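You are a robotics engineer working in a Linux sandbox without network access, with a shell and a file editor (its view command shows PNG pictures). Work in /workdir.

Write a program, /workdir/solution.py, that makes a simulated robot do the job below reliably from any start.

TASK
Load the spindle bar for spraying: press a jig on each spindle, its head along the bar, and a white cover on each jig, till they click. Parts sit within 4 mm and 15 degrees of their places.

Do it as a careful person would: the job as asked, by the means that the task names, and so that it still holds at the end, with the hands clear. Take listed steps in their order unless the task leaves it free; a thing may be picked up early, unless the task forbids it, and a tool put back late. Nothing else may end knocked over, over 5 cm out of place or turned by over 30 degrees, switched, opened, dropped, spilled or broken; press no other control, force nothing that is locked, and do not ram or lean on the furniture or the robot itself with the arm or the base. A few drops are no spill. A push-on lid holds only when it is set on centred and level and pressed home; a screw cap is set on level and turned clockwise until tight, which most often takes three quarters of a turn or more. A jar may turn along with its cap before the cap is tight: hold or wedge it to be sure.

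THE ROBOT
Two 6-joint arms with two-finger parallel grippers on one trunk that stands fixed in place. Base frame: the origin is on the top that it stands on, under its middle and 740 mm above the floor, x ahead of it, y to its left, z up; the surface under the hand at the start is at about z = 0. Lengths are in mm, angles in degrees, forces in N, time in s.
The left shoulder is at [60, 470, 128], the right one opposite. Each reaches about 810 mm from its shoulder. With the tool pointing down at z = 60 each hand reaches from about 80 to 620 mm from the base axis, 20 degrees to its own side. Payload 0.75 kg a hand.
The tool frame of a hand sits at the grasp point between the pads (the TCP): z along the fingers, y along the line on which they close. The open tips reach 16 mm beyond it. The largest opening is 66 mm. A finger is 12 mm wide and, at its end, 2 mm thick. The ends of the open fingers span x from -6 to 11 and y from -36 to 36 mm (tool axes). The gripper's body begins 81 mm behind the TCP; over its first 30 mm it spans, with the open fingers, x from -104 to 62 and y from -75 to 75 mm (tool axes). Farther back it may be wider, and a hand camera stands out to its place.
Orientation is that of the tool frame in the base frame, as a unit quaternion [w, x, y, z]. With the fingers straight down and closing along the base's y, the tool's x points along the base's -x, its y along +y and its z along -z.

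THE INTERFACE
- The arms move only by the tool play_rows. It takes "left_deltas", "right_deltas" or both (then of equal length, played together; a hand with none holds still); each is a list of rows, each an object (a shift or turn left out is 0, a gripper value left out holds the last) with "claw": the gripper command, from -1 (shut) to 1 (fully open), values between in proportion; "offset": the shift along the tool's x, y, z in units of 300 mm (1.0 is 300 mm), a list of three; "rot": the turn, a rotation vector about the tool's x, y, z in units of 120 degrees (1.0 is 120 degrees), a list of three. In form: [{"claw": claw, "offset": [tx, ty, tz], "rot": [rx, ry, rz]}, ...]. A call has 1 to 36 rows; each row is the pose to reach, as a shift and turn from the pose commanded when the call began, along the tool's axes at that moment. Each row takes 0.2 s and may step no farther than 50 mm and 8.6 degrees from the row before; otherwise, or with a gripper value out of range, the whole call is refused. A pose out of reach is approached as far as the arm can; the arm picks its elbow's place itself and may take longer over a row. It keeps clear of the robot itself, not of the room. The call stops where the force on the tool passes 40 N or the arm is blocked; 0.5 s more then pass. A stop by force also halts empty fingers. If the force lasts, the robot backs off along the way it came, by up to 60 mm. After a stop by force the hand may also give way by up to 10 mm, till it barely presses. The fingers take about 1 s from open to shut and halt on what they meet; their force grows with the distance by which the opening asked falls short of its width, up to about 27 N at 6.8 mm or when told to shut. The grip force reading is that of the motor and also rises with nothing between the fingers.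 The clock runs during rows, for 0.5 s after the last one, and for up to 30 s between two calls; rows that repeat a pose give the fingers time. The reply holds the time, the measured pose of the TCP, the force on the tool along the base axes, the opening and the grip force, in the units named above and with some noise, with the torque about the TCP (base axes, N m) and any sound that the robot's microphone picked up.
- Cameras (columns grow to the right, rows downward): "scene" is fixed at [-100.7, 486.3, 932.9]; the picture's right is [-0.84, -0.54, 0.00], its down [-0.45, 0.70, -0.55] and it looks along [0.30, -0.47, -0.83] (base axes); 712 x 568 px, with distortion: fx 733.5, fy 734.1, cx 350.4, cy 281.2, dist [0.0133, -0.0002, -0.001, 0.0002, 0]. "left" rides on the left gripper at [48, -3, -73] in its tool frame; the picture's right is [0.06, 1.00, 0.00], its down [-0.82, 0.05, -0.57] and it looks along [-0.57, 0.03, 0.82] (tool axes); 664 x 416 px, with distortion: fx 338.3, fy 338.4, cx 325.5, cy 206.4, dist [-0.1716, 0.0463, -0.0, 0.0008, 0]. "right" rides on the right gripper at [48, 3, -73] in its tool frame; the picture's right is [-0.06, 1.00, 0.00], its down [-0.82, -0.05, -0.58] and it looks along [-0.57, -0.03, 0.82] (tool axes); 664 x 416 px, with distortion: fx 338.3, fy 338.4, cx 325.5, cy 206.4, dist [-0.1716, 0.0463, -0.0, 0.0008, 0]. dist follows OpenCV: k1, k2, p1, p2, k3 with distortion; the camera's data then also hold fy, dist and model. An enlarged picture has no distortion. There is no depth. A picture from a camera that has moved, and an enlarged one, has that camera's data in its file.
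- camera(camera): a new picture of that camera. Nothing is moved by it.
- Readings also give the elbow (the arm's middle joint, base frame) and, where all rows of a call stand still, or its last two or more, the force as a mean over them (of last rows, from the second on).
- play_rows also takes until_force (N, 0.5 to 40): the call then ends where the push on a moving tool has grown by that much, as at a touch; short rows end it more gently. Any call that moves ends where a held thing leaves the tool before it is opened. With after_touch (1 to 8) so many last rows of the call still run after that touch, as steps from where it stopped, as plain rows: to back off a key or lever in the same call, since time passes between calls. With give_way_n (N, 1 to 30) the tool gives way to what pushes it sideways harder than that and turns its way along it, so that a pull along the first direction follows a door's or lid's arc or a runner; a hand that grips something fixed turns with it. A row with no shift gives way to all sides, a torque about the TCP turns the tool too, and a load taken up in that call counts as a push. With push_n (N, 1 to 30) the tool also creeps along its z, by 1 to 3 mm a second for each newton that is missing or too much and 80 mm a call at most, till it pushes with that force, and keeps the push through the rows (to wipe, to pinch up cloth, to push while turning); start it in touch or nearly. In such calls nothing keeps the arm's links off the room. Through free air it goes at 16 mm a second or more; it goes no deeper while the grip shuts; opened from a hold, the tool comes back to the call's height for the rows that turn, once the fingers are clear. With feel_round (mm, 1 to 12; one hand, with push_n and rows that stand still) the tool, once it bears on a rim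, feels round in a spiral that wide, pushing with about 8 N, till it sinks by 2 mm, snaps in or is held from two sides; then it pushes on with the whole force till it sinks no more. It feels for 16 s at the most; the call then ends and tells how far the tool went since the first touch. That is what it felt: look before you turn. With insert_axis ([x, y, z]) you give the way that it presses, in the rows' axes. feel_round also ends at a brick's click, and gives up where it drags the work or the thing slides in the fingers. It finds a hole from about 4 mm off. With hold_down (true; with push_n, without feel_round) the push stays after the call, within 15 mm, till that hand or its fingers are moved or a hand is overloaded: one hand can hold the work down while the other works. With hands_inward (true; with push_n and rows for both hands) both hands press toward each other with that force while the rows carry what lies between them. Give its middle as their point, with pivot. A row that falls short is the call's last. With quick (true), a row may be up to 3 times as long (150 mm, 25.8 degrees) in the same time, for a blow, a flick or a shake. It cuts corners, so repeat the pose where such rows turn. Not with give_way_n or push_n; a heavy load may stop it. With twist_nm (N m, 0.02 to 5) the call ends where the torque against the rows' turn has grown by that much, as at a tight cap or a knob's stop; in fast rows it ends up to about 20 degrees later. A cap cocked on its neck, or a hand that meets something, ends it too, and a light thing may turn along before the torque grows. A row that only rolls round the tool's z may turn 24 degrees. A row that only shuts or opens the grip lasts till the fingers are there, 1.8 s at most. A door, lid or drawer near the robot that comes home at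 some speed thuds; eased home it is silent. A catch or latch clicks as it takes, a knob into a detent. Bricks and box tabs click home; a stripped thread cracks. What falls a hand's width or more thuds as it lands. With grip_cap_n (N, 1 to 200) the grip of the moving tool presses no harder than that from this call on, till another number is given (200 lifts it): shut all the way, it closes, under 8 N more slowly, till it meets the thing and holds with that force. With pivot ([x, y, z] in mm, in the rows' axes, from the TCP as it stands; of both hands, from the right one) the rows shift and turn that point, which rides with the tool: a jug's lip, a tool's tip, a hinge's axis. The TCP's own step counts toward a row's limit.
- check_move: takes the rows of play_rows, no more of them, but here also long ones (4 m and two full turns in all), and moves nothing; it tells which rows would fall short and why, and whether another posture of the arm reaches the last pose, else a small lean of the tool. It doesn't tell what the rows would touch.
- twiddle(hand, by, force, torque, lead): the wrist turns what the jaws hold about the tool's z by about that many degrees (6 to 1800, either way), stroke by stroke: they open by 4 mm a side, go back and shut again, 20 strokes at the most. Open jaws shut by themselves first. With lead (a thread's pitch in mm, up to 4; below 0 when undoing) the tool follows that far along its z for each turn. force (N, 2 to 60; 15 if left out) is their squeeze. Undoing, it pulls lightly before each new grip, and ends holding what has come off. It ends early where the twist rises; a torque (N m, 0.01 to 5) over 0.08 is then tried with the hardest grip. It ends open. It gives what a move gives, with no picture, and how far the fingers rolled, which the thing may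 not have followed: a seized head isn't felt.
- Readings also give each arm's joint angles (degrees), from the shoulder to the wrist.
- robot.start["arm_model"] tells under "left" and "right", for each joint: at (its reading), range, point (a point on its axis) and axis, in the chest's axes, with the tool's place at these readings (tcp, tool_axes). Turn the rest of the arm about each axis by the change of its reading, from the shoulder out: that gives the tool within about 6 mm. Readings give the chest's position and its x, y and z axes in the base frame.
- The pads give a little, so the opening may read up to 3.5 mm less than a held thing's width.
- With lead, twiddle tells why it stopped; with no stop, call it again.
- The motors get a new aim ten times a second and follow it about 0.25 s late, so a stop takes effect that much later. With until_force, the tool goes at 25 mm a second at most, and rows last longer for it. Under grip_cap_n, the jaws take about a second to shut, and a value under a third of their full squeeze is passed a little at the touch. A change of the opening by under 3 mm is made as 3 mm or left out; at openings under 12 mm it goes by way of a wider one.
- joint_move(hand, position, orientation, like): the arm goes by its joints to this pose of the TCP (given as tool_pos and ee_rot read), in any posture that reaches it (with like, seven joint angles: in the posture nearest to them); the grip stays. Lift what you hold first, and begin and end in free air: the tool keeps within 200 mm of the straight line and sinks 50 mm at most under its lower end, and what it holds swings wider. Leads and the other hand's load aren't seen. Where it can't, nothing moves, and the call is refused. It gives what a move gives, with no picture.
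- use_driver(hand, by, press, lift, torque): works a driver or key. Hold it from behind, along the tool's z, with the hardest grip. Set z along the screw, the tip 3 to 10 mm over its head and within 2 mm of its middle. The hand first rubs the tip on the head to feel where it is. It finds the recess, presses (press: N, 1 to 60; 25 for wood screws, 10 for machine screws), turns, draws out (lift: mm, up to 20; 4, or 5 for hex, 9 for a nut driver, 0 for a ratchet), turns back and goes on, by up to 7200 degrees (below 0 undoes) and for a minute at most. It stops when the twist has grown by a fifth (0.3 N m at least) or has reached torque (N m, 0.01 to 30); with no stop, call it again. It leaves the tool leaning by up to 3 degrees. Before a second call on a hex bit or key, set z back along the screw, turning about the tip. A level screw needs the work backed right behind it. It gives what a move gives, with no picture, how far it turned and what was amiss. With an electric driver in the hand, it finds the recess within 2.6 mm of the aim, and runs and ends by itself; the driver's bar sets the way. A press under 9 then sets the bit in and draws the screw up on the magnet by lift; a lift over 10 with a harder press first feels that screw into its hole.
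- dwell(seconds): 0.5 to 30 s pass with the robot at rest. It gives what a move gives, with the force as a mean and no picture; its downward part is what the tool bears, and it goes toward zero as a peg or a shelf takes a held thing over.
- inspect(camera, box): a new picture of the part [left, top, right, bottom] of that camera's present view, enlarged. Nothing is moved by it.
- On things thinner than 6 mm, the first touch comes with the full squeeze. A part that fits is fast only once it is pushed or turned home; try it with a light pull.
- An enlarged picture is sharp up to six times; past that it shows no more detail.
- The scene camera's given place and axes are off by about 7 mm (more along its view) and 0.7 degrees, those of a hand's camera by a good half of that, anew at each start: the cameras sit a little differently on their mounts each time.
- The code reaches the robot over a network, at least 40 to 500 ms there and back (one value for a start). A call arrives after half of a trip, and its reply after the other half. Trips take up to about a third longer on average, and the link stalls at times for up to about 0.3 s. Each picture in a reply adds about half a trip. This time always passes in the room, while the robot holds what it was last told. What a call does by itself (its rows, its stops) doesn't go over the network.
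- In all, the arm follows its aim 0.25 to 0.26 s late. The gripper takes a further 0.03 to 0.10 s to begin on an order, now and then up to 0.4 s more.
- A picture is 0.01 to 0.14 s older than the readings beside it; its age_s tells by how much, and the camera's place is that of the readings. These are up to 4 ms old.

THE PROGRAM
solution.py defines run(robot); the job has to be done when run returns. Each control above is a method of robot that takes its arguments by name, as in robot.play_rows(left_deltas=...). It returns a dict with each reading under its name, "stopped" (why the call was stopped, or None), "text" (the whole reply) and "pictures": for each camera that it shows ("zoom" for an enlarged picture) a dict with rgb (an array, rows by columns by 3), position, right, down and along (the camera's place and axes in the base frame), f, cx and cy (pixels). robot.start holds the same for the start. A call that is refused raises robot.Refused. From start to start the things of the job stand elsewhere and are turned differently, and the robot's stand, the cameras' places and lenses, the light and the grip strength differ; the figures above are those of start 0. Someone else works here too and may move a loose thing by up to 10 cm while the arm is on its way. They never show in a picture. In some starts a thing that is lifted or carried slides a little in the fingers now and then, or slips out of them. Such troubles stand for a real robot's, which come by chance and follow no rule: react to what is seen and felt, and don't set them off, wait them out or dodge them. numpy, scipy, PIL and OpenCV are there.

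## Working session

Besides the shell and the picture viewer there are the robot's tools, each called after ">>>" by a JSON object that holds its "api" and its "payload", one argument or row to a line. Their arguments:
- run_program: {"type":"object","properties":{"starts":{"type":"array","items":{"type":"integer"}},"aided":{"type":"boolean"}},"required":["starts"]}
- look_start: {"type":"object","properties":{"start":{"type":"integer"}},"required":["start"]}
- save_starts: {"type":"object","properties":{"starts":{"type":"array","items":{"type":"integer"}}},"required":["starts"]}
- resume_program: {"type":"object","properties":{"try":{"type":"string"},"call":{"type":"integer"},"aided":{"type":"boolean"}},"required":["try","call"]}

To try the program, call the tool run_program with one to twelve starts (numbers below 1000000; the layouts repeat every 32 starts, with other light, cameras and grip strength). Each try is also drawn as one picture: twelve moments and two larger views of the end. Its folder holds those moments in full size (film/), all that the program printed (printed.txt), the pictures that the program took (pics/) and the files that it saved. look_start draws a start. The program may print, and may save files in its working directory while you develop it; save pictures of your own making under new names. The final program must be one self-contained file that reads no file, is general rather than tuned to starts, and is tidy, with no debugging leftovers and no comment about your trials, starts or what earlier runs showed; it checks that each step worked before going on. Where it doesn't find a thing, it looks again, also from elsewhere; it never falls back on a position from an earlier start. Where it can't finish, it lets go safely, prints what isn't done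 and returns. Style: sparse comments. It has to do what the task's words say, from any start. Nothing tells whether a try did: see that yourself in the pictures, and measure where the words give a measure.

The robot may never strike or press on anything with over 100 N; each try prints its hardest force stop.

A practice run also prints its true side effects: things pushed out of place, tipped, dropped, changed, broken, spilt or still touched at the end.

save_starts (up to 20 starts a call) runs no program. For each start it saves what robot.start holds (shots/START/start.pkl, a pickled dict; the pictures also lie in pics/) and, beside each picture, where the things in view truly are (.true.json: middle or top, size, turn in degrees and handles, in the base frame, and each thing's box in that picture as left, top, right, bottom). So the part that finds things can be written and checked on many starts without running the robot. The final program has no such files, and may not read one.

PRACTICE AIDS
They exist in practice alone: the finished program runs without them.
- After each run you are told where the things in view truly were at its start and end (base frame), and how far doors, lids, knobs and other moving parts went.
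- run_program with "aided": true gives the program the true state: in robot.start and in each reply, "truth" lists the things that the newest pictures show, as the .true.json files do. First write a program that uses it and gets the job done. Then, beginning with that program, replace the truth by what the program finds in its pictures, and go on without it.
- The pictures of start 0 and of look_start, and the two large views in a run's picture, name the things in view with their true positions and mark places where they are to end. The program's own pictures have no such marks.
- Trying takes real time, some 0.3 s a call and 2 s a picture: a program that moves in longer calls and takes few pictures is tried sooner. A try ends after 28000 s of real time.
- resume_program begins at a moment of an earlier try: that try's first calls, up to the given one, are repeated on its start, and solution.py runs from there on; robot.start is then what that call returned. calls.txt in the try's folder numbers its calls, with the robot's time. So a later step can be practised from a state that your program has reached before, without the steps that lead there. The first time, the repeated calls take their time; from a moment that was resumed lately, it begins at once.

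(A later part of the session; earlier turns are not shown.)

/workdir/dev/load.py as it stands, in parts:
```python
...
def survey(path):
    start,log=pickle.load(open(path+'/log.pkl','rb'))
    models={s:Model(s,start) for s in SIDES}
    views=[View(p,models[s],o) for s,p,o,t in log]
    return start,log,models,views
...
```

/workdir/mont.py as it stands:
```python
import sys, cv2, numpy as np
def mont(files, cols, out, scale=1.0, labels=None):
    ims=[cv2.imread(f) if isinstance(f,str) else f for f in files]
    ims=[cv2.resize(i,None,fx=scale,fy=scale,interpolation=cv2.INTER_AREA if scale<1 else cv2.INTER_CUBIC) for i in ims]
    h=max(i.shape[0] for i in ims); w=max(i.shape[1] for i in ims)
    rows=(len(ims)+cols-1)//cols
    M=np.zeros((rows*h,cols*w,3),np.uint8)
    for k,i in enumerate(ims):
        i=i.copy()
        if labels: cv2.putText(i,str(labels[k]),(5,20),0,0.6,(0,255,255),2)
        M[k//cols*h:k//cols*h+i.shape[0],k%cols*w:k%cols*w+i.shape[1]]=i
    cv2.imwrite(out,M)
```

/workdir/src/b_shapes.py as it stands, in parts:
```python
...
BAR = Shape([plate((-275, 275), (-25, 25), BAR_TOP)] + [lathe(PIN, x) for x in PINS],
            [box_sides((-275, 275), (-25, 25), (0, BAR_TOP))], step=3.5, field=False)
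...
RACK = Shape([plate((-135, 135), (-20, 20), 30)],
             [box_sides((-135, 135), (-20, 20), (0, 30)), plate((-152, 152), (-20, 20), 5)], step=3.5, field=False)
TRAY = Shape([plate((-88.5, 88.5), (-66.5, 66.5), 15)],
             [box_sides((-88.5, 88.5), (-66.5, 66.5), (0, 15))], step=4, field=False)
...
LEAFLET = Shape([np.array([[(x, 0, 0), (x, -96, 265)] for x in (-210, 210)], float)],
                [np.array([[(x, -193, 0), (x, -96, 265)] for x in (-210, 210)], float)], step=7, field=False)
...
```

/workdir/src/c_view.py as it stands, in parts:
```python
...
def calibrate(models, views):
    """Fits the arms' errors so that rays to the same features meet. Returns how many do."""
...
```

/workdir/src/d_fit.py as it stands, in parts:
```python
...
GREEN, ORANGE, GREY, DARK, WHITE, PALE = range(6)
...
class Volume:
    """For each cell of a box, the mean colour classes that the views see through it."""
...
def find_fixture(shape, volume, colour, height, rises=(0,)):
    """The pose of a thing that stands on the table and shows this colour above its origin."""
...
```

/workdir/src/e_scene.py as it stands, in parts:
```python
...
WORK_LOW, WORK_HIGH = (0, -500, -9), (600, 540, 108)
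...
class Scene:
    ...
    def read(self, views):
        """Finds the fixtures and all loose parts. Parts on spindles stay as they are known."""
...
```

```bash
cd /workdir && cat src/e_scene.py src/f_arm.py
```

```text
# ---------------------------------------------------------------- the scene

STAND = np.vstack([refine(lathe([(50, 0), (50, 60), (35, 110), (30, 420)]), 9).reshape(-1, 3)] + [
    refine(lathe([(105, 0), (105, 22), (72, 22), (72, 90), (60, 170)], *SHOULDER[side][:2]), 9).reshape(-1, 3) for side in SIDES])
WORK_LOW, WORK_HIGH = (0, -500, -9), (600, 540, 108)


class Part:
    def __init__(self, shape, T):
        self.shape, self.pose = shape, T
        self.pin = None         # the spindle that it is on
        self.home = False       # whether it has clicked there

    @property
    def centre(self):
        return apply(self.pose, self.shape.centre)

    @property
    def points(self):
        return apply(self.pose, self.shape.points)


class Scene:
    def __init__(self):
        self.bar = self.rack = self.tray = self.leaflet = None
        self.parts = []
        self.failed = []        # tool poses at which a grasp went wrong

    def of(self, shape):
        return [part for part in self.parts if part.shape is shape]

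    def on_pin(self, shape, pin):
        return next((part for part in self.of(shape) if part.pin == pin), None)

    def place(self, shape, pin):
        """The pose of a jig or cover that is home on this spindle."""
        jig = self.on_pin(JIG, pin)
        seat = jig.pose if jig else self.bar @ shift(PINS[pin], 0, SEAT_HEIGHT)
        return seat if shape is JIG else seat @ shift(0, 0, COVER_HEIGHT)

    def open_pins(self, shape):
        return [pin for pin in range(6) if not self.on_pin(shape, pin)]

    def jigs_to_come(self):
        return np.vstack([np.zeros((0, 3))] + [apply(self.place(JIG, pin), JIG.points) for pin in self.open_pins(JIG)]).astype(np.float32)

    def cloud(self, *without):
        """Surface points of all that a hand must keep clear of, apart from the table."""
        points = [STAND] + [part.points for part in self.parts if part not in without]
        if self.bar is not None:
            tent = (LEAFLET.points - LEAFLET.centre) * [1.03, 1.08, 1.04] + LEAFLET.centre
            points += [apply(self.bar, BAR.points), apply(self.rack, RACK.points), apply(self.tray, TRAY.points), apply(self.leaflet, tent)]
        return np.vstack(points).astype(np.float32)

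    def read(self, views):
        """Finds the fixtures and all loose parts. Parts on spindles stay as they are known."""
        volume = Volume(views, WORK_LOW, WORK_HIGH)
        if self.bar is None:
            for name, shape, colour, height in (("bar", BAR, GREY, 16), ("rack", RACK, WHITE, 30)):
                T = find_fixture(shape, volume, colour, height, (-1, 0, 1))
                setattr(self, name, fit(shape, T, best_views(shape, T, views, 12), UPRIGHT)[0])
        self.tray = find_fixture(TRAY, volume, PALE, 7)
        T = find_fixture(LEAFLET, volume, WHITE, 3)
        near = best_views(LEAFLET, T, views, 14)
        self.leaflet = max((fit(LEAFLET, T @ shift(0, y, 0), near, UPRIGHT) for y in (0, 7, 14)), key=lambda found: found[1])[0]

        self.parts = [part for part in self.parts if part.pin is not None]
        for colour in (ORANGE, WHITE):
            volume.erase(colour, lambda points: self.in_leaflet(points, 0.5 if colour == WHITE else -0.3))
            for part in self.parts:
                volume.erase(colour, lambda points: part.shape.distance(apply(inv(part.pose), points)) < 13)
        volume.erase(WHITE, self.in_rack)
        for shape in (JIG, COVER):
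            self.parts += [Part(shape, T) for T, _ in find_parts(shape, volume, views, 6 - len(self.of(shape)))]

    def in_leaflet(self, points, slope):
        x, y, z = apply(inv(self.leaflet), points).T
        return (np.abs(x) < 212 + np.maximum(0, slope * z - 0.5 * y)) & (y < 4 + slope * z)

    def in_rack(self, points):
        x, y, z = apply(inv(self.rack), points).T
        return (np.abs(x) < np.where(z < 15, 158, 139)) & (np.abs(y) < 24) & (z < 48)

    def level(self):
        """Moves everything so that the table is at z = 0, and returns that move."""
        feet = [apply(self.bar, [x, 0, 0]) for x in (-200, 0, 200)] + [apply(self.rack, [x, 0, 0]) for x in (-100, 100)]
        lying = [part.points for part in self.parts if abs(part.pose[2, 2]) < 0.12 and abs(part.pose[2, 0]) < 0.08]
        feet = np.array(feet + [[*points.mean(0)[:2], points[:, 2].min()] for points in lying])
        A, plane = np.c_[feet[:, :2], np.ones(len(feet))], np.array([0, 0, self.bar[2, 3]])
        for tolerance in (4, 2, 1, 1):
            weight = 1 / (1 + ((A @ plane - feet[:, 2]) / tolerance) ** 2) ** 2
            plane = np.linalg.solve(A.T @ (A * weight[:, None]) + np.diag([1e4, 1e4, 0]), A.T @ (weight * feet[:, 2]))
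        move = pose(rot(np.degrees([-plane[1], plane[0], 0])), [0, 0, -plane[2]])
        self.bar, self.rack, self.leaflet = move @ self.bar, move @ self.rack, move @ self.leaflet
        for part in self.parts:
            part.pose = move @ part.pose
        return move


def table_clearance(poses, opening):
    """Height of the hand's lowest point; the gripper's body counts as 6 mm larger."""
    corners = hand_corners(opening)
    heights = poses[..., 2, :3] @ corners.T + poses[..., 2, 3:]
    return (heights - 6 * (corners[:, 2] < -60)).min(-1)


def clearance(T, opening, cloud, held=None, limit=15.0):
    """Distance of the hand at T, and of a held (shape, pose in the hand), from the cloud."""
    local = (cloud - T[:3, 3].astype(np.float32)) @ T[:3, :3].astype(np.float32)
    x, y, z = local.T
    least = limit
    near = local[(np.abs(x) < 28 + limit) & (np.abs(y) < opening / 2 + 26 + limit) & (z < 16 + limit) & (z > -73 - limit)]
    if len(near):
        least = min(least, finger_distance(near, opening).min())
    near = local[(z < limit - 64) & (z > -260) & (np.abs(y) < 81 + limit) & (np.abs(x + 22) < 91 + limit)]
    if len(near):
        least = min(least, body_distance(near).min() - 5)
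    if held is not None:
        shape, in_hand = held
        near = local[(np.abs(local - apply(in_hand, shape.centre).astype(np.float32)) < shape.radius + limit).all(1)]
        if len(near):
            least = min(least, shape.distance(apply(inv(in_hand), near)).min())
    return float(least)


# ---------------------------------------------------------------- arms

MIRROR = np.array([-1, 1, 1, -1, 1, -1])
PARK = np.array([0.0, -30, 100, 0, 100, 0])
# Postures of the left arm from which its camera sees the table from many sides.
SURVEY = np.array([[-12, -28, 116, -8, 90, 56], [-6, -4, 90, -2, 100, 80], [2, 10, 68, -14, 116, 144], [-8, -24, 114, -26, 60, 146],
                   [-70, -2, 104, 56, 34, 120], [-48, 20, 66, -4, 50, 112], [-22, 0, 94, -50, 96, 0], [-74, 34, 42, 40, 90, -96],
                   [-72, -22, 106, -20, 72, -66], [-72, -30, 128, 2, 72, -58], [-70, -28, 124, 0, 66, -116],
                   [-28, -6, 106, -64, 60, -76]], float)
# The joints have friction and are soft: the command must lead them, turning backward and forward, and more under a load.
LEADS = np.array([[-0.12, -0.15, 0, -0.2, -0.18, -0.2], [0.08, -0.2, 0, 0.2, 0.25, 0.15]])
LIFT_LEADS = np.array([[0, 0, 0], [1.75, 2.25, 1], [-3.3, 2.3, 1], [0, 0, 0], [0, 0, 0], [0, 0, 0]])     # per metre of reach
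GIVE = np.array([0.2, 0.2, 0.2, 0.7, 0.7, 0.7])     # per N m


class Trouble(Exception):
    """A step didn't work."""


class NoWay(Trouble):
    """A move wasn't begun."""


class Arm:
    """One arm. Joint angles are as the robot reads them; tool poses are the corrected ones."""

    def __init__(self, robot, side, scene):
        self.robot, self.side, self.scene = robot, side, scene
        self.held = None        # (part, its pose in the hand)
        self.model = Model(side, robot.start)
        self.clicked = False
        self.take(robot.start)
        self.command, self.anchored = self.q, False
        self.leads = LEADS.copy()

    def take(self, reply):
        w, *xyz = reply[self.side + "_ee_rot"]
        self.q = inverse(self.side, pose(Rotation.from_quat([*xyz, w]).as_matrix(), reply[self.side + "_tool_pos"]))
        self.opening = float(reply[self.side + "_opening"])
        self.force = np.array(reply[self.side + "_force"])
        self.reply = reply
        heard = [line for line in reply.get("text", "").splitlines() if line.startswith("heard")]
        self.clicked |= any(word in line for line in heard for word in ("snap", "click"))
        if 'clock' in reply and hasattr(self, 'command'): DATA.append((self.side, self.q, self.command, self.force, reply[self.side + '_moment'], self.anchored, 0))  #dev
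        if heard or reply.get('stopped'): log('   !!', self.side, heard, reply.get('stopped'), reply['clock'])  #dev

    @property
    def tool(self):
        return self.model.tool(self.q)

    def lead(self, q, way):
        """By how much the command must lead joints that turn this way (-1 to 1)."""
        tool, elbow, wrist = forward(self.side, q)
        reach = (np.array([elbow, wrist, tool[:3, 3]]) - SHOULDER[self.side]) @ spin(2, q[0])[:, 0] / 1000
        return (1 - way) / 2 * (self.leads[0] - LIFT_LEADS @ reach) + (1 + way) / 2 * self.leads[1]

    def anchor(self):
        """Makes the commanded pose a known one again."""
        self.command, self.anchored = self.q + self.lead(self.q, 0), True
        T = forward(self.side, self.command)[0]
        *xyz, w = Rotation.from_matrix(T[:3, :3]).as_quat().tolist()
        self.take(self.robot.joint_move(hand=self.side, position=T[:3, 3].tolist(), orientation=[w, *xyz]))

    def play(self, path, opening=None, **options):
        """Plays joint angles as rows. Returns why it stopped, or None."""
        path = list(path)
        while path:
            back = inv(forward(self.side, self.command)[0])
            rows = []
            for q in path[:36]:
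                step = back @ forward(self.side, q)[0]
                turn = rotvec(step[:3, :3])
                if rows and (norm(turn) > 115 or norm(step[:3, 3]) > 290):
                    break
                rows.append({"offset": (step[:3, 3] / 300).tolist(), "rot": (turn / 120).tolist()})
                if opening is not None:
                    rows[-1]["claw"] = float(np.clip(opening / 33 - 1, -1, 1))
            self.command, path = path[len(rows) - 1], path[len(rows):]
            self.take(self.robot.play_rows(**{self.side + "_deltas": rows}, **options))
            if self.reply["stopped"] or "push_n" in options:
                self.command, self.anchored = self.q, False
                return self.reply["stopped"]
        return None

    def steps(self, corners, shift_step=40, turn_step=7.5):
        """Rows along straight joint paths from the commanded angles through the corners."""
        path = [self.command]
        for q in corners:
            fine = np.linspace(path[-1], q, 21)
            poses = forward(self.side, fine)[0]
            moved, turned = gap(poses[1:], poses[:-1])
            count = 20 * max(moved.max() / shift_step, turned.max() / turn_step, np.abs(fine[1] - fine[0]).max() / (1.5 * turn_step))
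            path += list(np.linspace(path[-1], q, int(count) + 2)[1:])
        return path[1:]

    def go(self, *corners, opening=None):
        if not self.anchored:
            self.anchor()
        way = corners[-1] - ([self.q] + list(corners))[-2]
        last = corners[-1] + self.lead(corners[-1], np.clip(way, -1, 1))
        stopped = self.play(self.steps([*corners[:-1], last]) + [last], opening)
        if stopped:
            raise Trouble(stopped)

    def look(self):
        return View(self.robot.camera(camera=self.side)["pictures"][self.side], self.model, self.opening)

    def room(self, q, margin=0):
        """How far these joint angles are from the limits; below 0 where out of reach."""
        spare = (np.minimum(q - LIMITS[:, 0], LIMITS[:, 1] - q) - margin).min(-1)
        return np.nan_to_num(spare, nan=-99.0)

    def is_free(self, corners, cloud, opening, margin=12.0):
        """Whether the straight joint paths through the corners keep clear; near the ends it may be tighter."""
        counts = [int(np.abs(b - a) @ [0.7, 0.7, 0.6, 0.3, 0.3, 0.2] + 2) for a, b in zip(corners, corners[1:])]
        q = np.vstack([np.linspace(a, b, n) for a, b, n in zip(corners, corners[1:], counts)])
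        poses = self.model.tool(q)
        held = self.held and (self.held[0].shape, self.held[1])
        heights = table_clearance(poses, opening)
        if held:
            heights = np.minimum(heights, apply(poses @ held[1], held[0].points[::5])[..., 2].min(1))

        def spare(k):
            return min(heights[k], clearance(poses[k], opening, cloud, held))

        moved = np.r_[0, np.cumsum(np.abs(np.diff(q, axis=0)).max(1))]
        needed = np.minimum(margin, np.minimum(spare(0) + moved, max(spare(-1), -1) + moved[-1] - moved) - 1)
        return self.room(q[1:]).min() > min(0, self.room(q[0])) and all(spare(k) >= needed[k] for k in np.argsort(heights))

    def route(self, start, goal, cloud, opening):
        """Corners of a free joint path, or None."""
        def raised(q, by):
            return q - by * np.array([0, 1, 0.25, 0, 0, 0])

        options = [[]] + [[raised(start, a)] * (a > 0) + [raised(goal, b)] * (b > 0)
                          for a, b in sorted(itertools.product((0, 8, 18, 32), repeat=2), key=sum)[1:]]
        random = np.random.default_rng(0)
        for _ in range(60):
            ends = [raised(q, random.uniform(0, 35)) + random.normal(0, [5, 0, 8, 8, 8, 10]) for q in (start, goal)]
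            options.append([ends[0], (start + goal) / 2 * [1, 0, 0, 1, 0, 1] + PARK, ends[1]] if random.random() < 0.5 else ends)
        return next((via + [goal] for via in options if self.is_free([start, *via, goal], cloud, opening)), None)

    def travel(self, goal, opening=None):
        """Goes through free air to these joint angles."""
        cloud = self.scene.cloud(*(self.held or ())[:1])
        cloud, widest = cloud[thin_out(cloud, 5)], max(self.opening, opening or 0)
        corners = self.room(goal) > 0 and self.is_free([goal, goal], cloud, widest) and self.route(self.q, goal, cloud, widest)
        if not corners:
            raise NoWay("no free way")
        self.go(*corners, opening=opening)

    def park(self):
        if np.abs(self.q - PARK).max() > 5:
            self.travel(PARK)

    def glide(self, T, step=8.0, learn=True, **options):
        """Takes the tool straight to T. Returns why it stopped, or None."""
        moved, turned = gap(self.tool, T)
        count = max(2, int(max(moved / step, turned / 4)) + 1)
        path = self.model.solve(blend(self.tool, T, np.arange(1, count + 1) / count))
        if self.room(path).min() < -4:
            raise NoWay("out of reach")
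        if not self.anchored:
            self.anchor()
        rows, reached, way = [self.command], self.q, np.zeros(6)
        for q in path:
            turning = np.abs(q - reached) > 0.08
            way = np.where(turning, np.sign(q - reached), way)
            rows.append(np.where(turning, q + self.lead(q, way), rows[-1]))
            reached = np.where(turning, q, reached)
        stopped = self.play(self.steps(rows[1:]), **options)
        if learn and not stopped:
            self.leads += 0.4 * np.clip(path[-1] - self.q, -1, 1) * [way < 0, way > 0] - 0.05 * (self.leads - LEADS)
        return stopped

    def settle(self, T, tolerance=1.0, tries=4, point=FINGER_TIP):
        """Corrects the command until this point of the tool rests where T has it."""
        for _ in range(tries):
            if norm(apply(self.tool, point) - apply(T, point)) < tolerance:
                break
            stopped = self.glide(T)
            if stopped:
                raise Trouble(stopped)

    def grip(self, opening, **options):
        self.play([self.command] * 2, opening, **options)

    def lead_for(self, force, point):
        """By how much the command must lead the joints to exert this force at a point."""
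        local = apply(inv(self.tool), point)
        levers = (apply(self.model.tool(self.q + 0.01 * np.eye(6)), local) - point) / np.radians(0.01) / 1000
        return GIVE * (levers @ force)
```

```bash
cd /workdir && cat src/g_plan.py src/h_job.py
```

```text
# ---------------------------------------------------------------- grasps and rests

STANDOFF, LIFT = 45.0, 50.0


class Grasps:
    """Tool poses in a part's axes, with the width that each closes on, its cost, and whether it can mount the part."""

    def __init__(self, shape, options):
        kept = []
        for point, frame, lean, depth, width, cost, mounts in options:
            beyond = (depth - 6 * abs(np.sin(np.radians(lean)))) / np.cos(np.radians(lean))
            for flip in spin(2, [0, 180]):
                T = pose(frame @ spin(1, lean) @ flip, point) @ shift([0, 0, beyond] - FINGER_TIP)
                if clearance(T, width + 8, shape.points[::2]) > 2.5:
                    kept.append((T, width, cost, mounts))
        self.poses, self.widths, self.costs, self.mounts = (np.array(column) for column in zip(*kept))


def jig_grasps():
    """Across the socket from any side, across the neck, and across the head from above."""
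    sideways = np.array([[0, 1, 0], [0, 0, -1], [-1, 0, 0]], float)
    for height, roll, lean, depth in itertools.product((12, 19, 26, 32), range(0, 360, 15), (-45, -30, -15, 0, 15, 27, 35, 42), (5, 9)):
        cost = abs(height - 26) / 8 + 2 * abs(np.sin(np.radians(roll))) + (depth < 9) / 2
        yield (0, 0, height), spin(2, roll) @ sideways, lean, depth, 12, cost, True
    for roll, lean in itertools.product((0, 180), (-30, -15, 0, 10)):
        yield (0, 3.2, 51), spin(2, roll) @ sideways, lean, 7, 10.5, 3, True
    for x, lean in itertools.product((-17, 17), range(-45, 46, 15)):
        yield (x, 0, 86), spin(1, 180), lean, 8, 20, 2 + abs(lean) / 30, True


def cover_grasps():
    """Across the walls from the crown or the open side, and slanted from a wall's edge to the crown."""
    for x, lean in itertools.product((0, -12, 12), range(-45, 46, 15)):
        cost = abs(x) / 8 + abs(lean) / 30
        yield (x, 0, 2), spin(1, 180), lean, 9, 24.2, cost, True
        yield (x, 0, 2), spin(1, 180), lean, 4, 24.2, cost + 1, True
        yield (x, 0, 0), np.eye(3), lean, 6, 24.2, cost, False
        for sign, (roll, depth, width, extra) in itertools.product((-1, 1), [(70, 1.5, 32.5, 0), (80, 5, 31, 2), (90, 8, 29, 4)]):
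            yield (x, 0, 0), spin(0, sign * roll) @ spin(1, 180), lean, depth, width, cost + extra, False


JIG.grasps, COVER.grasps = Grasps(JIG, jig_grasps()), Grasps(COVER, cover_grasps())

# Ways to put a part on the table: its pose when it is let go, and the pose that it then takes.
JIG.rests = np.array([[pose(spin(0, 87), (0, 50, 6.4))] * 2, [pose(spin(0, -90), (0, -50, 10.5))] * 2])
STANDING = shift(0, 0, 15.8)
COVER.rests = np.array([[STANDING] * 2] + [[pose(spin(0, 90 * s), (0, 0, 12.1))] * 2 for s in (-1, 1)] + [
    [pose(spin(0, 22 * s), (0, -12 * s, 0)) @ shift(0, 12 * s, 0) @ STANDING, STANDING] for s in (-1, 1)])
SPOTS = (pose(p=grid(np.arange(120, 361, 40), np.arange(-360, 401, 40), [0]))[:, None] @ pose(spin(2, np.arange(0, 360, 30)))).reshape(-1, 4, 4)
SHARED_SPOT = np.array([240.0, 0, 0])


# ---------------------------------------------------------------- planning

JOINT_MARGIN = np.array([4, 4, 18, 6, 4, 6])
HALF_TURNS = pose(spin(2, [0, 180]))


class Move:
    """An arm takes a part with a grasp and lets it go at goal: on a spindle, or on the table."""

    def __init__(self, cost, arm=None, part=None, grasp=None, goal=None, pin=None, rest=None):
        self.cost, self.arm, self.part, self.grasp = cost, arm, part, grasp
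        self.goal, self.pin, self.rest = goal, pin, rest


def cheapest(costs, extra, patience=400):
    """The index with the least sum of costs and extra(*index), which is slow and never negative."""
    best, least = None, np.inf
    for flat in np.argsort(costs, axis=None)[:patience]:
        index = np.unravel_index(flat, costs.shape)
        if costs[index] >= least - 0.2:
            break
        total = costs[index] + extra(*index)
        if total < least:
            best, least = index, total
    return best, least


def strain(arm, poses):
    """Cost of an arm's way in to these tool poses and up from them; infinite where it can't go."""
    q = arm.model.solve(np.array([poses, poses @ shift(0, 0, -STANDOFF), shift(0, 0, LIFT) @ poses]))
    room = arm.room(q, JOINT_MARGIN).min(0)
    return np.where((room > 0) & (np.ptp(q, axis=0).max(-1) < 40), 10 / (np.abs(room) + 5), np.inf)


def crowding(T, width, slack, cloud, margin):
    """Cost of how close the hand passes things on its way in to T and up from it."""
    least = 8.0
    legs = [(T @ shift(0, 0, -back), width + slack) for back in (0, 15, 30, STANDOFF)]
    for T, opening in legs + [(shift(0, 0, up) @ T, width) for up in (LIFT / 2, LIFT)]:
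        least = min(least, clearance(T, opening, cloud, limit=8.0))
        if least < margin:
            return np.inf
    return (8 - least) / 1.5


def above_table(grasps, T, slack=0.0):
    """Which grasps of a part at T keep the hand off the table."""
    good = np.zeros(len(grasps.poses), bool)
    for width in np.unique(grasps.widths):
        good[grasps.widths == width] = table_clearance(T @ grasps.poses[grasps.widths == width], width + slack) > 1.2
    return good


class Planner:
    """Chooses the next move for the loose parts of one shape."""

    def __init__(self, scene, arms, shape, slack, margin):
        self.scene, self.arms, self.shape, self.grasps = scene, arms, shape, shape.grasps
        self.slack, self.margin = slack, margin
        self.parts = [part for part in scene.of(shape) if part.pin is None]
        self.clouds = {part: scene.cloud(part) for part in self.parts}
        self.goals = [(pin, scene.place(shape, pin) @ turn) for pin in scene.open_pins(shape) for turn in HALF_TURNS]
        self.mounting = np.array([[np.where(self.grasps.mounts & above_table(self.grasps, goal), strain(arm, goal @ self.grasps.poses), np.inf)
                                   for _, goal in self.goals] for arm in arms]).reshape(len(arms), -1, len(self.grasps.poses))
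        self.known = {}

    def crowding(self, part, T, grasp):
        key = part, T.tobytes(), grasp
            self.known[key] = crowding(T @ self.grasps.poses[grasp], self.grasps.widths[grasp], self.slack, self.clouds[part], self.margin)

    def picking(self, part, T):
        """Cost of each grasp for each arm, apart from crowding."""
        costs = np.full((len(self.arms), len(self.grasps.poses)), np.inf)
        good = above_table(self.grasps, T, self.slack)
        costs[:, good] = [strain(arm, T @ self.grasps.poses[good]) + self.grasps.costs[good] for arm in self.arms]
        for failed in self.scene.failed:
            moved, turned = gap(T @ self.grasps.poses, failed)
            costs += 3 * np.exp(-moved / 25) * (1 + 2 * np.exp(-turned / 20))
        return costs

    def touches(self, part, T):
        """Whether the part at T would meet another loose one."""
        return any(self.shape.distance(apply(inv(T), other.points)).min() < 1.2 for other in self.scene.parts
                   if other is not part and other.pin is None and norm(other.centre - T[:3, 3]) < 200)

    def burial(self, part):
        return 8.0 * any(self.touches(part, shift(0, 0, up) @ part.pose) for up in (7, 14, 25))

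    def direct(self, part, T, pin_costs=0.0):
        """The best move that takes a part from T onto a spindle."""
        costs = self.picking(part, T)[:, None] + self.mounting + np.reshape(pin_costs, (-1, 1))
        costs[:, [self.touches(part, goal) for _, goal in self.goals]] = np.inf
        index, cost = cheapest(costs, lambda _, goal, grasp: self.crowding(part, T, grasp) + self.crowding(part, self.goals[goal][1], grasp), 3000)
        if index is None:
            return Move(np.inf)
        pin, goal = self.goals[index[1]]
        return Move(cost, self.arms[index[0]], part, index[2], goal, pin)

    def staged(self, part):
        """The best move that puts a part down where it is easier to take onto a spindle."""
        picks = self.picking(part, part.pose)
        for grasp in np.flatnonzero(np.isfinite(picks).any(0)):
            picks[:, grasp] += self.crowding(part, part.pose, grasp)
        cloud = self.clouds[part]
        things = cKDTree(cloud[cloud[:, 2] < 60, :2])
        best = Move(np.inf)
        for release, rest in self.shape.rests:
            usable = np.where(above_table(self.grasps, release), picks, np.inf)
            options = [np.unravel_index(k, picks.shape) for k in np.argsort(usable, axis=None)[:16] if np.isfinite(usable.flat[k])]
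            if not options:
                continue
            footprints = apply(SPOTS @ rest, self.shape.points[::len(self.shape.points) // 25])[..., :2]
            spots = SPOTS[things.query(footprints, distance_upper_bound=30)[0].min(1) > 20]
            detour = 25 + norm(spots[:, :3, 3] - SHARED_SPOT, axis=1) / 25
            onward = detour
            for arm, mounting in zip(self.arms, self.mounting.min(1, initial=np.inf) + self.grasps.costs):
                good = np.isfinite(mounting) & above_table(self.grasps, rest, self.slack)
                onward = np.minimum(onward, (strain(arm, spots[:, None] @ rest @ self.grasps.poses[good]) + mounting[good]).min(1, initial=np.inf))
            costs = np.array([picks[arm, grasp] + strain(self.arms[arm], spots @ release @ self.grasps.poses[grasp]) for arm, grasp in options])

            def extra(option, spot):
                close = self.crowding(part, spots[spot] @ release, options[option][1])
                if np.isinf(close):
                    return close
                return close + max(0, min(detour[spot], self.direct(part, spots[spot] @ rest).cost) - onward[spot])

            index, cost = cheapest(costs + onward + norm(spots[:, :3, 3] - part.centre, axis=1) / 300, extra, 150)
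            if cost + 5 < best.cost:
                arm, grasp = options[index[0]]
                best = Move(cost + 5, self.arms[arm], part, grasp, spots[index[1]] @ release, rest=spots[index[1]] @ rest)
        return best

    def next_move(self):
        if not self.parts or not self.goals:
            return Move(np.inf)
        reachable = sum(np.isfinite(self.picking(part, part.pose)[:, None] + self.mounting).any((0, 2)) for part in self.parts)
        demand = np.repeat(reachable.reshape(-1, 2).max(1), 2)
        pin_costs = 0.7 * (demand - demand[demand > 0].min(initial=6)).clip(0)
        moves = [self.direct(part, part.pose, pin_costs) for part in self.parts]
        if min(move.cost + self.burial(part) for move, part in zip(moves, self.parts)) > 10:
            moves += [self.staged(part) for part in self.parts]
        return min(moves, key=lambda move: move.cost + (self.burial(move.part) if move.part else 0))


# ---------------------------------------------------------------- the job

HELD = (4, 4, 4, 3, 3, 3)
JIG.entry, COVER.entry = PIN_TOP - SEAT_HEIGHT, 100 + 15.8 - COVER_HEIGHT


def raised(T, by):
    return shift(0, 0, by) @ T


class Job:
    def __init__(self, robot):
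        self.scene = Scene()
        self.arms = [Arm(robot, side, self.scene) for side in SIDES]

    def tour(self):
        """Pictures of the whole table."""
        views = []
        for arm in self.arms:
            arm.park()
        for arm in self.arms:
            for q in [*SURVEY, PARK]:
                try:
                    arm.travel(q if arm.side == "left" else q * MIRROR, 66)
                except NoWay:
                    continue
                views.append(arm.look())
        return views

    def survey(self):
        views, first = self.tour(), self.scene.bar is None
        if first:
            calibrate([arm.model for arm in self.arms], views)
        self.scene.read(views)
        if first:
            level = self.scene.level()
            for arm in self.arms:
                arm.model.level = level
                arm.model.set_errors(arm.model.errors)
        log('survey', [('JC'[p.shape is COVER], p.centre.round().tolist(), p.pin) for p in self.scene.parts])  #dev
        return views

    def examine(self, move):
        """Looks at the part from aside and from the way in, and corrects its pose."""
        arm, part = move.arm, move.part
        T = part.pose @ move.in_part
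        views = []
        for roll in sorted((-90, 90, -55, 55), key=lambda roll: abs(arm.model.solve(T)[5] - roll) - 3 * abs(roll)):
            try:
                arm.travel(arm.model.solve(T @ pose(spin(2, roll), (0, 0, -STANDOFF - 35))), 66)
            except NoWay:
                continue
            views.append(arm.look())
            break
        arm.travel(arm.model.solve(T @ shift(0, 0, -STANDOFF)), move.width + move.slack)
        views.append(arm.look())
        found, score = refit(part.shape, part.pose, views)
        log(' examine', diff(part.pose, found), round(score, 2)); [shot(v, [(part.shape, found)], tag='pre') for v in views]  #dev
        if score < 0.45:
            raise Trouble("the part isn't where it was")
        moved = norm(apply(found, part.shape.points) - part.points, axis=1).max()
        part.pose = found
        return moved < 6

    def pick_up(self, move):
        arm, part = move.arm, move.part
        T = part.pose @ move.in_part
        for back in (14, 0):
            stopped = arm.glide(T @ shift(0, 0, -back), until_force=15)
            if stopped:
                raise Trouble(stopped)
            arm.settle(T @ shift(0, 0, -back))
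        log(' at grasp', diff(T, arm.tool), arm.force)  #dev
        arm.grip(0)
        log(' closed', arm.opening, move.width, arm.reply[arm.side + '_finger_force'], diff(T, arm.tool), arm.force)  #dev
        if not -5 < arm.opening - move.width < 3:
            raise Trouble("the fingers didn't close on the part")
        arm.held = part, inv(arm.tool) @ part.pose
        stopped = arm.glide(raised(arm.tool, LIFT))
        if stopped:
            raise Trouble(stopped)
        self.check_hold(arm)

    def check_hold(self, arm):
        """Finds the held part in a new picture, which it returns."""
        part, in_hand = arm.held
        view = arm.look()
        found, score = fit(part.shape, view.tool @ in_hand, [view], HELD)
        log(' in hand', diff(view.tool @ in_hand, found), round(score, 2), arm.opening); shot(view, [(part.shape, found)], tag='held')  #dev
        if arm.opening < 5 or score < 0.4:
            raise Trouble("the part has left the fingers")
        arm.held = part, inv(view.tool) @ found
        return view

    def put_down(self, move):
        arm, part = move.arm, move.part
        arm.travel(arm.model.solve(raised(move.goal, LIFT) @ inv(arm.held[1])))
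        self.check_hold(arm)
        T = move.goal @ inv(arm.held[1])
        T = raised(T, max(0, 1 - table_clearance(T, arm.opening)))
        for up in (10, 0):
            arm.glide(raised(T, up))
            arm.settle(raised(T, up), tries=2)
        log(' down', diff(T, arm.tool), arm.force, table_clearance(arm.tool, arm.opening), (arm.tool @ arm.held[1])[2]); scenezoom(arm.robot, T[:3, 3], tag='down')  #dev
        if abs(T[2, 1]) > 0.4:
            width = arm.opening
            for wider in (7, 16, 26):
                arm.grip(width + wider)
                log('  wider', wider, arm.opening, table_clearance(arm.tool, arm.opening), arm.force); scenezoom(arm.robot, T[:3, 3], tag=f'open{wider}')  #dev
                arm.glide(raised(T, max(0, 0.5 - table_clearance(T, width + wider))), learn=False)
        else:
            arm.grip(arm.opening + move.slack)
        arm.held, part.pose = None, move.rest
        arm.glide(arm.tool @ shift(0, 0, -STANDOFF))
        scenezoom(arm.robot, T[:3, 3], tag='left')  #dev

    def mount(self, move):
        arm, part, goal = move.arm, move.part, move.goal
        entry = part.shape.entry

        def tool(height):
            return raised(goal, height) @ inv(arm.held[1])

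        def state(tag): log('  ', tag, diff(goal, arm.tool @ arm.held[1]), 'F', arm.force, 'M', np.array(arm.reply[arm.side + '_moment']) * 10, 'lead', arm.command - arm.q)  #dev
        arm.travel(arm.model.solve(tool(LIFT + 5)))
        arm.glide(tool(entry + 10))
        view = self.check_hold(arm)
        if part.shape is JIG:
            view.hide(apply(view.tool @ arm.held[1], JIG.points[JIG.points[:, 2] < 40]))
            T = self.scene.bar @ shift(PINS[move.pin], 0, 0)
            found, score = fit(SPINDLE, T, [view], (0.1, 0.1, 0.1, 1.5, 1.5, 0.5), (4, 2.5))
            log(' target', diff(T, found), round(score, 2)); shot(view, [(SPINDLE, found)], tag='target')  #dev
            if score > 0.5:
                goal = shift((found - T)[:3, 3] * [1, 1, 0]) @ goal
        arm.glide(tool(entry + 5))
        arm.settle(tool(entry + 5))
        state('above')  #dev
        for height in (entry + 1, entry - 3, entry - 13, 10, 3):
            arm.glide(tool(height), learn=height > entry)
            state(height)  #dev
        arm.clicked = False
        arm.glide(tool(0), learn=False)
        command, point = arm.command, (arm.tool @ arm.held[1])[:3, 3]
        for force in range(4, 34, 4):
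            if arm.clicked:
                break
            stopped = arm.play([command + arm.lead_for(-force * UP, point)] * 3)
            state(f'F{force}')  #dev
            if stopped or arm.force[2] > 30:
                break
        self.check_hold(arm)
        part.pose, part.pin, part.home = arm.tool @ arm.held[1], move.pin, arm.clicked
        arm.anchor()
        arm.grip(arm.opening + move.slack + 4)
        arm.held = None
        arm.glide(arm.tool @ shift(0, 0, -STANDOFF), learn=False, opening=None)
        view = arm.look()
        found, score = fit(part.shape, part.pose, [view], HELD)
        log(' mounted', part.home, diff(goal, part.pose), diff(goal, found), round(score, 2)); shot(view, [(part.shape, found)], tag='after')  #dev
        if part.shape is JIG:
            part.pose = move.goal

    def carry_out(self, move):
        log('MOVE', move.arm.side, 'JC'[move.part.shape is COVER], move.part.centre, move.pin if move.rest is None else move.rest[:2, 3], round(move.cost, 1), gname(move.in_part), move.slack, move.arm.reply['clock'])  #dev
        for arm in self.arms:
            if arm is not move.arm:
                arm.park()
        if not self.examine(move):
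            return
        self.pick_up(move)
        if move.pin is None:
            self.put_down(move)
        else:
            self.mount(move)

    def plan(self, shape):
        for slack, margin in ((12, 2.0), (7, 0.5)):
            move = Planner(self.scene, self.arms, shape, slack, margin).next_move()
            if move.part:
                move.slack, move.in_part, move.width = slack, shape.grasps.poses[move.grasp], shape.grasps.widths[move.grasp]
                return move
        return None
```

```bash
cd /workdir; cat exp/base.py exp/e2.py exp/survey2.py dev/plansim.py dev/topview.py dev/load.py; for s in 6 10; do echo == $s; cat runs/016_start$s/printed.txt | tail -20; ls -la runs/016_start$s; done
```

```text
import pickle,glob,time
np.set_printoptions(precision=1,suppress=True,linewidth=200)
OUT=open('log.txt','w')
def log(*a): print(*a,file=OUT,flush=True)
def cached_job(robot):
    job=Job(robot); scene=job.scene
    c=min((pickle.load(open(f,'rb')) for f in glob.glob('/workdir/cache/*.pkl')),key=lambda c:norm(np.array(c['key'])-robot.start['left_tool_pos']))
    scene.bar,scene.rack,scene.tray,scene.leaflet=c['fix']; scene.parts=[Part(JIG if j else COVER,T) for j,T in c['parts']]
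    for a in job.arms:
        a.model.level=c['level']; a.model.set_errors(c['errors'][a.side]); a.go(PARK)
    return job
def gname(T): return f"tip{np.round(apply(T,FINGER_TIP)).astype(int)} a{np.round(T[:3,2],1)} x{np.round(T[:3,0],1)}"
SHOTS=[]; DATA=[]
def shot(view,items,rad=None,tag=''):
    shape,T=items[0]; size=400
    c=view.project(apply(T,shape.centre) if rad is None else T[:3,3]); d=norm(view.eye-apply(T,shape.centre)); r=(rad or shape.radius*1.2)*view.model.f/d; k=size/(2*r)
    M=np.array([[k,0,size/2-k*c[0]],[0,k,size/2-k*c[1]]])
    im=cv2.warpAffine(np.ascontiguousarray(view.rgb[...,::-1]),M,(size,size),flags=cv2.INTER_CUBIC)
    for sh,TT in items:
        at,n,al,outer=outline(sh,TT,view,400)
        for p,o in zip(view.project(at)@M[:,:2].T+M[:,2],outer): cv2.circle(im,(int(p[0]*16),int(p[1]*16)),10,(0,255,255) if o else (255,255,0),-1,cv2.LINE_AA,4)
    addshot(im,tag)
def addshot(im,tag):
    cv2.putText(im,f'{len(SHOTS)} {tag}',(4,18),0,.55,(0,0,255),2); SHOTS.append(im)
    for p in range(0,len(SHOTS),20):
        S=SHOTS[p:p+20]; S=S+[im*0]*(-len(S)%5)
        if p+20>=len(SHOTS): cv2.imwrite(f'shots{p//20}.jpg',np.vstack([np.hstack(S[k:k+5]) for k in range(0,len(S),5)]))
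def scenezoom(robot,X,rad=70,tag=''):
    p=robot.start['pictures']['scene']; l=apply(inv(camera_pose(p)),X); u=p['cx']+p['f']*l[0]/l[2]; v=p['cy']+p['f']*l[1]/l[2]; r=rad*p['f']/l[2]
    z=robot.inspect(camera='scene',box=[int(max(0,u-r)),int(max(0,v-r)),int(u+r),int(v+r)])['pictures']['zoom']['rgb']
    addshot(cv2.resize(np.ascontiguousarray(z[...,::-1]),(400,400),interpolation=cv2.INTER_AREA),tag)
def diff(A,B):
    D=inv(A)@B; return np.r_[D[:3,3],rotvec(D[:3,:3])]
def extra(a):
    return [l for l in a.reply['text'].split('\n') if not l.startswith(('left_','right_','chest','left joints','right joints'))]

def attempt(job,m):
    try: job.carry_out(m)
    except Trouble as e:
        log('TROUBLE',e); m.arm.grip(40); m.arm.held=None; m.arm.glide(m.arm.tool@shift(0,0,-45)); job.scene.parts.remove(m.part)
def run(robot):
    job=cached_job(robot); scene=job.scene
    for part in scene.of(COVER):
        if abs(part.pose[2,1])<.8: continue
        m=Planner(scene,job.arms,COVER,12,2).staged(part)
        if m.part is None: log('none',part.centre); continue
        m.slack,m.in_part,m.width=12,COVER.grasps.poses[m.grasp],COVER.grasps.widths[m.grasp]
        attempt(job,m)
    for k in range(3):
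        attempt(job,job.plan(JIG))
    for a in job.arms: a.park()
    pickle.dump(DATA,open('data.pkl','wb'))
def run(robot):
    job=Job(robot); raw=[]
    for a in job.arms:
        def look(a=a):
            p=robot.camera(camera=a.side)['pictures'][a.side]; raw.append((a.side,p,a.opening,None)); return View(p,a.model,a.opening)
        a.look=look
    try: job.survey()
    finally: pickle.dump((robot.start,raw),open('log.pkl','wb'))
    sc=job.scene
    pickle.dump(dict(key=robot.start['left_tool_pos'],fix=(sc.bar,sc.rack,sc.tray,sc.leaflet),parts=[(p.shape is JIG,p.pose) for p in sc.parts],level=job.arms[0].model.level,errors={a.side:a.model.errors for a in job.arms}),open('cache.pkl','wb'))
    pickle.dump(DATA,open('data.pkl','wb'))
    print(len(raw),len(sc.of(JIG)),len(sc.of(COVER)))
exec(open('/workdir/dev/load.py').read())
def cached(s):
    c=pickle.load(open(f'/workdir/cache/{s}.pkl','rb')); scene=Scene(); rob=types.SimpleNamespace(start=startof(s))
    arms=[Arm(rob,x,scene) for x in SIDES]
    scene.bar,scene.rack,scene.tray,scene.leaflet=c['fix']; scene.parts=[Part(JIG if j else COVER,T) for j,T in c['parts']]
    for a in arms: a.model.level=c['level']; a.model.set_errors(c['errors'][a.side])
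    return scene,arms
def gname(shape,g):
    T=shape.grasps.poses[g]; return f"tip{np.round(apply(T,FINGER_TIP)).astype(int)} a{np.round(T[:3,2],1)} x{np.round(T[:3,0],1)}"
if __name__=='__main__':
  print(len(JIG.grasps.poses),len(COVER.grasps.poses))
  for s in map(int,sys.argv[2:]):
    scene,arms=cached(s); out=[]; T0=time.time()
    for shape in (JIG,COVER):
        for it in range(20):
            if not scene.open_pins(shape): break
            t=time.time(); m=Planner(scene,arms,shape,12,2.0).next_move()
            if m.part is None: out.append('T'); m=Planner(scene,arms,shape,7,.5).next_move()
            if m.part is None: out.append('STUCK'+str([p.centre.round() for p in scene.of(shape) if p.pin is None])); break
            if sys.argv[1]=='v': print(s,'JC'[shape is COVER],m.arm.side[0],m.part.centre.round(),'->',m.pin if m.rest is None else (m.rest[:2,3].round(),m.goal[2,2].round(2)),f'{m.cost:.1f}',gname(shape,m.grasp),f'{time.time()-t:.1f}s')
            out.append(f"{m.arm.side[0]}{'s' if m.pin is None else m.pin}:{m.cost:.0f}")
            m.part.pose=m.goal if m.rest is None else m.rest; m.part.pin=m.pin
        out.append('|')
    print(s,' '.join(out),f'{time.time()-T0:.0f}s',flush=True)
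def topview(scene,extra=(),k=1.3,box=(-20,620,-460,520)):
    x0,x1,y0,y1=box; im=np.full((int((x1-x0)*k),int((y1-y0)*k),3),60,np.uint8)
    def dots(P,c):
        for p in P[np.argsort(P[:,2])]:
            u,v=int((y1-p[1])*k),int((x1-p[0])*k)
            cv2.circle(im,(u,v),max(1,int(k)),tuple(int(a*min(1,.5+p[2]/80)) for a in c),-1)
    dots(apply(scene.bar,BAR.points),(200,160,160)); dots(apply(scene.rack,RACK.points),(255,255,255)); dots(apply(scene.tray,TRAY.points),(200,255,200))
    L=apply(scene.leaflet,LEAFLET.points); dots(L[L[:,2]<30],(255,255,255)); dots(STAND,(120,120,120))
    for p in scene.parts: dots(p.points,(0,140,255) if p.shape is JIG else (255,255,255))
    for P in extra: dots(P,(255,0,255))
    return im
import pickle,time,sys,glob,json,os
for _f in sorted(glob.glob('/workdir/src/[a-y]_*.py')): exec(compile(open(_f).read(),_f,'exec'))
np.set_printoptions(precision=2,suppress=True,linewidth=200)
sys.path.insert(0,'/workdir')
from mont import mont
def startof(s): return pickle.load(open(f'/workdir/shots/{s}/start.pkl','rb'))
def survey(path):
    start,log=pickle.load(open(path+'/log.pkl','rb'))
    models={s:Model(s,start) for s in SIDES}
    views=[View(p,models[s],o) for s,p,o,t in log]
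    return start,log,models,views
def bgr(a): return np.ascontiguousarray(a[...,::-1])
def surveyed(s):
    path=sorted(glob.glob(f'/workdir/runs/00[89]_start{s}'))[-1]
    start,log,models,views=survey(path)
    if os.path.exists(path+'/cal.pkl'):
        for m,e in zip(models.values(),pickle.load(open(path+'/cal.pkl','rb'))): m.set_errors(e)
        for v in views: v.locate()
    else:
        n=calibrate(list(models.values()),views); print(s,'calibrated',n)
        pickle.dump([m.errors for m in models.values()],open(path+'/cal.pkl','wb'))
    truth={}
    for *_,t in log:
        for o in t or []: truth[(o['name'],*np.round(o['centre']))]=o
    return models,views,list(truth.values())
STARTS=[0,1,2,5,7,8,13,14,20,25,27]
def overlay(shape,T,view,rad=None,size=300,others=(),plainim=False):
    c=view.project(apply(T,shape.centre)); d=norm(view.eye-apply(T,shape.centre)); r=(rad or shape.radius*1.1)*view.model.f/d; k=size/(2*r)
    M=np.array([[k,0,size/2-k*c[0]],[0,k,size/2-k*c[1]]])
    im=cv2.warpAffine(bgr(view.rgb),M,(size,size),flags=cv2.INTER_CUBIC)
    if plainim: return im
    for sh,TT in [(shape,T),*others]:
        at,n,al,outer=outline(sh,TT,view,600)
        for p,o in zip(view.project(at)@M[:,:2].T+M[:,2],outer): cv2.circle(im,(int(p[0]*16),int(p[1]*16)),10,(0,255,255) if o else (255,255,0),-1,cv2.LINE_AA,4)
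    return im
def volume(s,views):
    f=f'/tmp/vol{s}.pkl'
    if os.path.exists(f): return pickle.load(open(f,'rb'))
    V=Volume(views,(0,-500,-9),(600,560,105)); pickle.dump(V,open(f,'wb')); return V
import types
def zoomviews(path='/workdir/runs/006_start2',s=2):
    models,_,truth=surveyed(s); out={}
    L=[e for e in pickle.load(open(path+'/log.pkl','rb')) if e[0]=='pic']
    for k,e in enumerate(L):
        if e[2] is None: 
            base=View(e[3],models[e[1]],66.); continue
        p=e[3]; v=View.__new__(View); v.rgb=p['rgb']
        v.pose=base.pose@inv(camera_pose(L[k-1][3]))@camera_pose(p); v.eye=v.pose[:3,3]; v.from_base=inv(v.pose)
        v.model=types.SimpleNamespace(f=p['f']*base.model.f/base.model.given_f,centre=np.array([p['cx'],p['cy']]))
        yy,xx=np.mgrid[:v.rgb.shape[0],:v.rgb.shape[1]]
        P=apply(v.pose,np.c_[(np.c_[xx.ravel(),yy.ravel()]-v.model.centre)/v.model.f*100,np.full(xx.size,100)])
        v.free=base.shows(base.project(P)).reshape(xx.shape).astype(np.uint8); out[k]=v
    return out
== 6
total 1256
drwxr-xr-x  4 agent agent    4096 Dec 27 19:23 .
drwxr-xr-x 46 agent agent    4096 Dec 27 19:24 ..
-rw-r--r--  1 agent agent    1221 Jan  1  1970 calls.txt
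drwxr-xr-x  2 agent agent    4096 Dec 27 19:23 film
-rw-r--r--  1 agent agent 1188388 Jan  1  1970 film.png
-rw-r--r--  1 agent agent       0 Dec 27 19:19 log.txt
drwxr-xr-x  2 agent agent    4096 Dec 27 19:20 pics
-rw-r--r--  1 agent agent       0 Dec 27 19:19 printed.txt
-rw-r--r--  1 agent agent   71879 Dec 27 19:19 solution.py
== 10
total 1304
drwxr-xr-x  4 agent agent    4096 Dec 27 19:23 .
drwxr-xr-x 46 agent agent    4096 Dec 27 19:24 ..
-rw-r--r--  1 agent agent    1222 Jan  1  1970 calls.txt
drwxr-xr-x  2 agent agent    4096 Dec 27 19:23 film
-rw-r--r--  1 agent agent 1237783 Jan  1  1970 film.png
-rw-r--r--  1 agent agent       0 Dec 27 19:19 log.txt
drwxr-xr-x  2 agent agent    4096 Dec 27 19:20 pics
-rw-r--r--  1 agent agent       0 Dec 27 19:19 printed.txt
-rw-r--r--  1 agent agent   71879 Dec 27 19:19 solution.py
```

```bash
cd /workdir && for d in runs/016_start* runs/017_start*; do s=${d##*start}; [ -f $d/cache.pkl ] && cp $d/cache.pkl cache/$s.pkl; done; ls cache; cat runs/016_start6/calls.txt | tail -5; free -m; cat /sys/fs/cgroup/memory.max /sys/fs/cgroup/memory.events 2>/dev/null; cat > t.py <<'E'
exec(open('/workdir/dev/load.py').read())
import resource
def mem(t): print(t,resource.getrusage(resource.RUSAGE_SELF).ru_maxrss//1024,'MB',round(time.process_time(),1))
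mem('import')
start,log,models,views=survey('runs/016_start3'); mem('views')
calibrate(list(models.values()),views); mem('cal')
V=Volume(views,WORK_LOW,WORK_HIGH); mem('vol')
for name, shape, colour, height in (("bar", BAR, GREY, 16), ("rack", RACK, WHITE, 30)):
    find_fixture(shape,V,colour,height,(-1,0,1)); mem(name)
find_fixture(TRAY, V, PALE, 7); mem('tray')
find_fixture(LEAFLET, V, WHITE, 3); mem('leaflet')
del V
sc=Scene(); sc.read(views); mem('read')
E
python t.py; python - <<'E'
import json
for o in json.load(open('/workdir/shots/4/pics/000_scene.true.json')): print(o) if isinstance(o,dict) else print(o)
E
```

```text
0.pkl
1.pkl
11.pkl
12.pkl
13.pkl
14.pkl
15.pkl
16.pkl
17.pkl
18.pkl
19.pkl
2.pkl
20.pkl
21.pkl
22.pkl
23.pkl
24.pkl
25.pkl
26.pkl
27.pkl
28.pkl
29.pkl
3.pkl
30.pkl
31.pkl
4.pkl
5.pkl
7.pkl
8.pkl
9.pkl
61 109.4 s play_rows
62 109.7 s camera
63 113.5 s play_rows
64 115.2 s play_rows
65 115.5 s camera
               total        used        free      shared  buff/cache   available
Mem:            3984         328        3508          13         370        3656
Swap:              0           0           0
import 114 MB 1.3
views 163 MB 1.6
cal 282 MB 10.2
vol 389 MB 18.6
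bar 667 MB 20.6
rack 667 MB 21.7
tray 667 MB 21.8
leaflet 667 MB 22.5
read 667 MB 47.5
time_s
things
```

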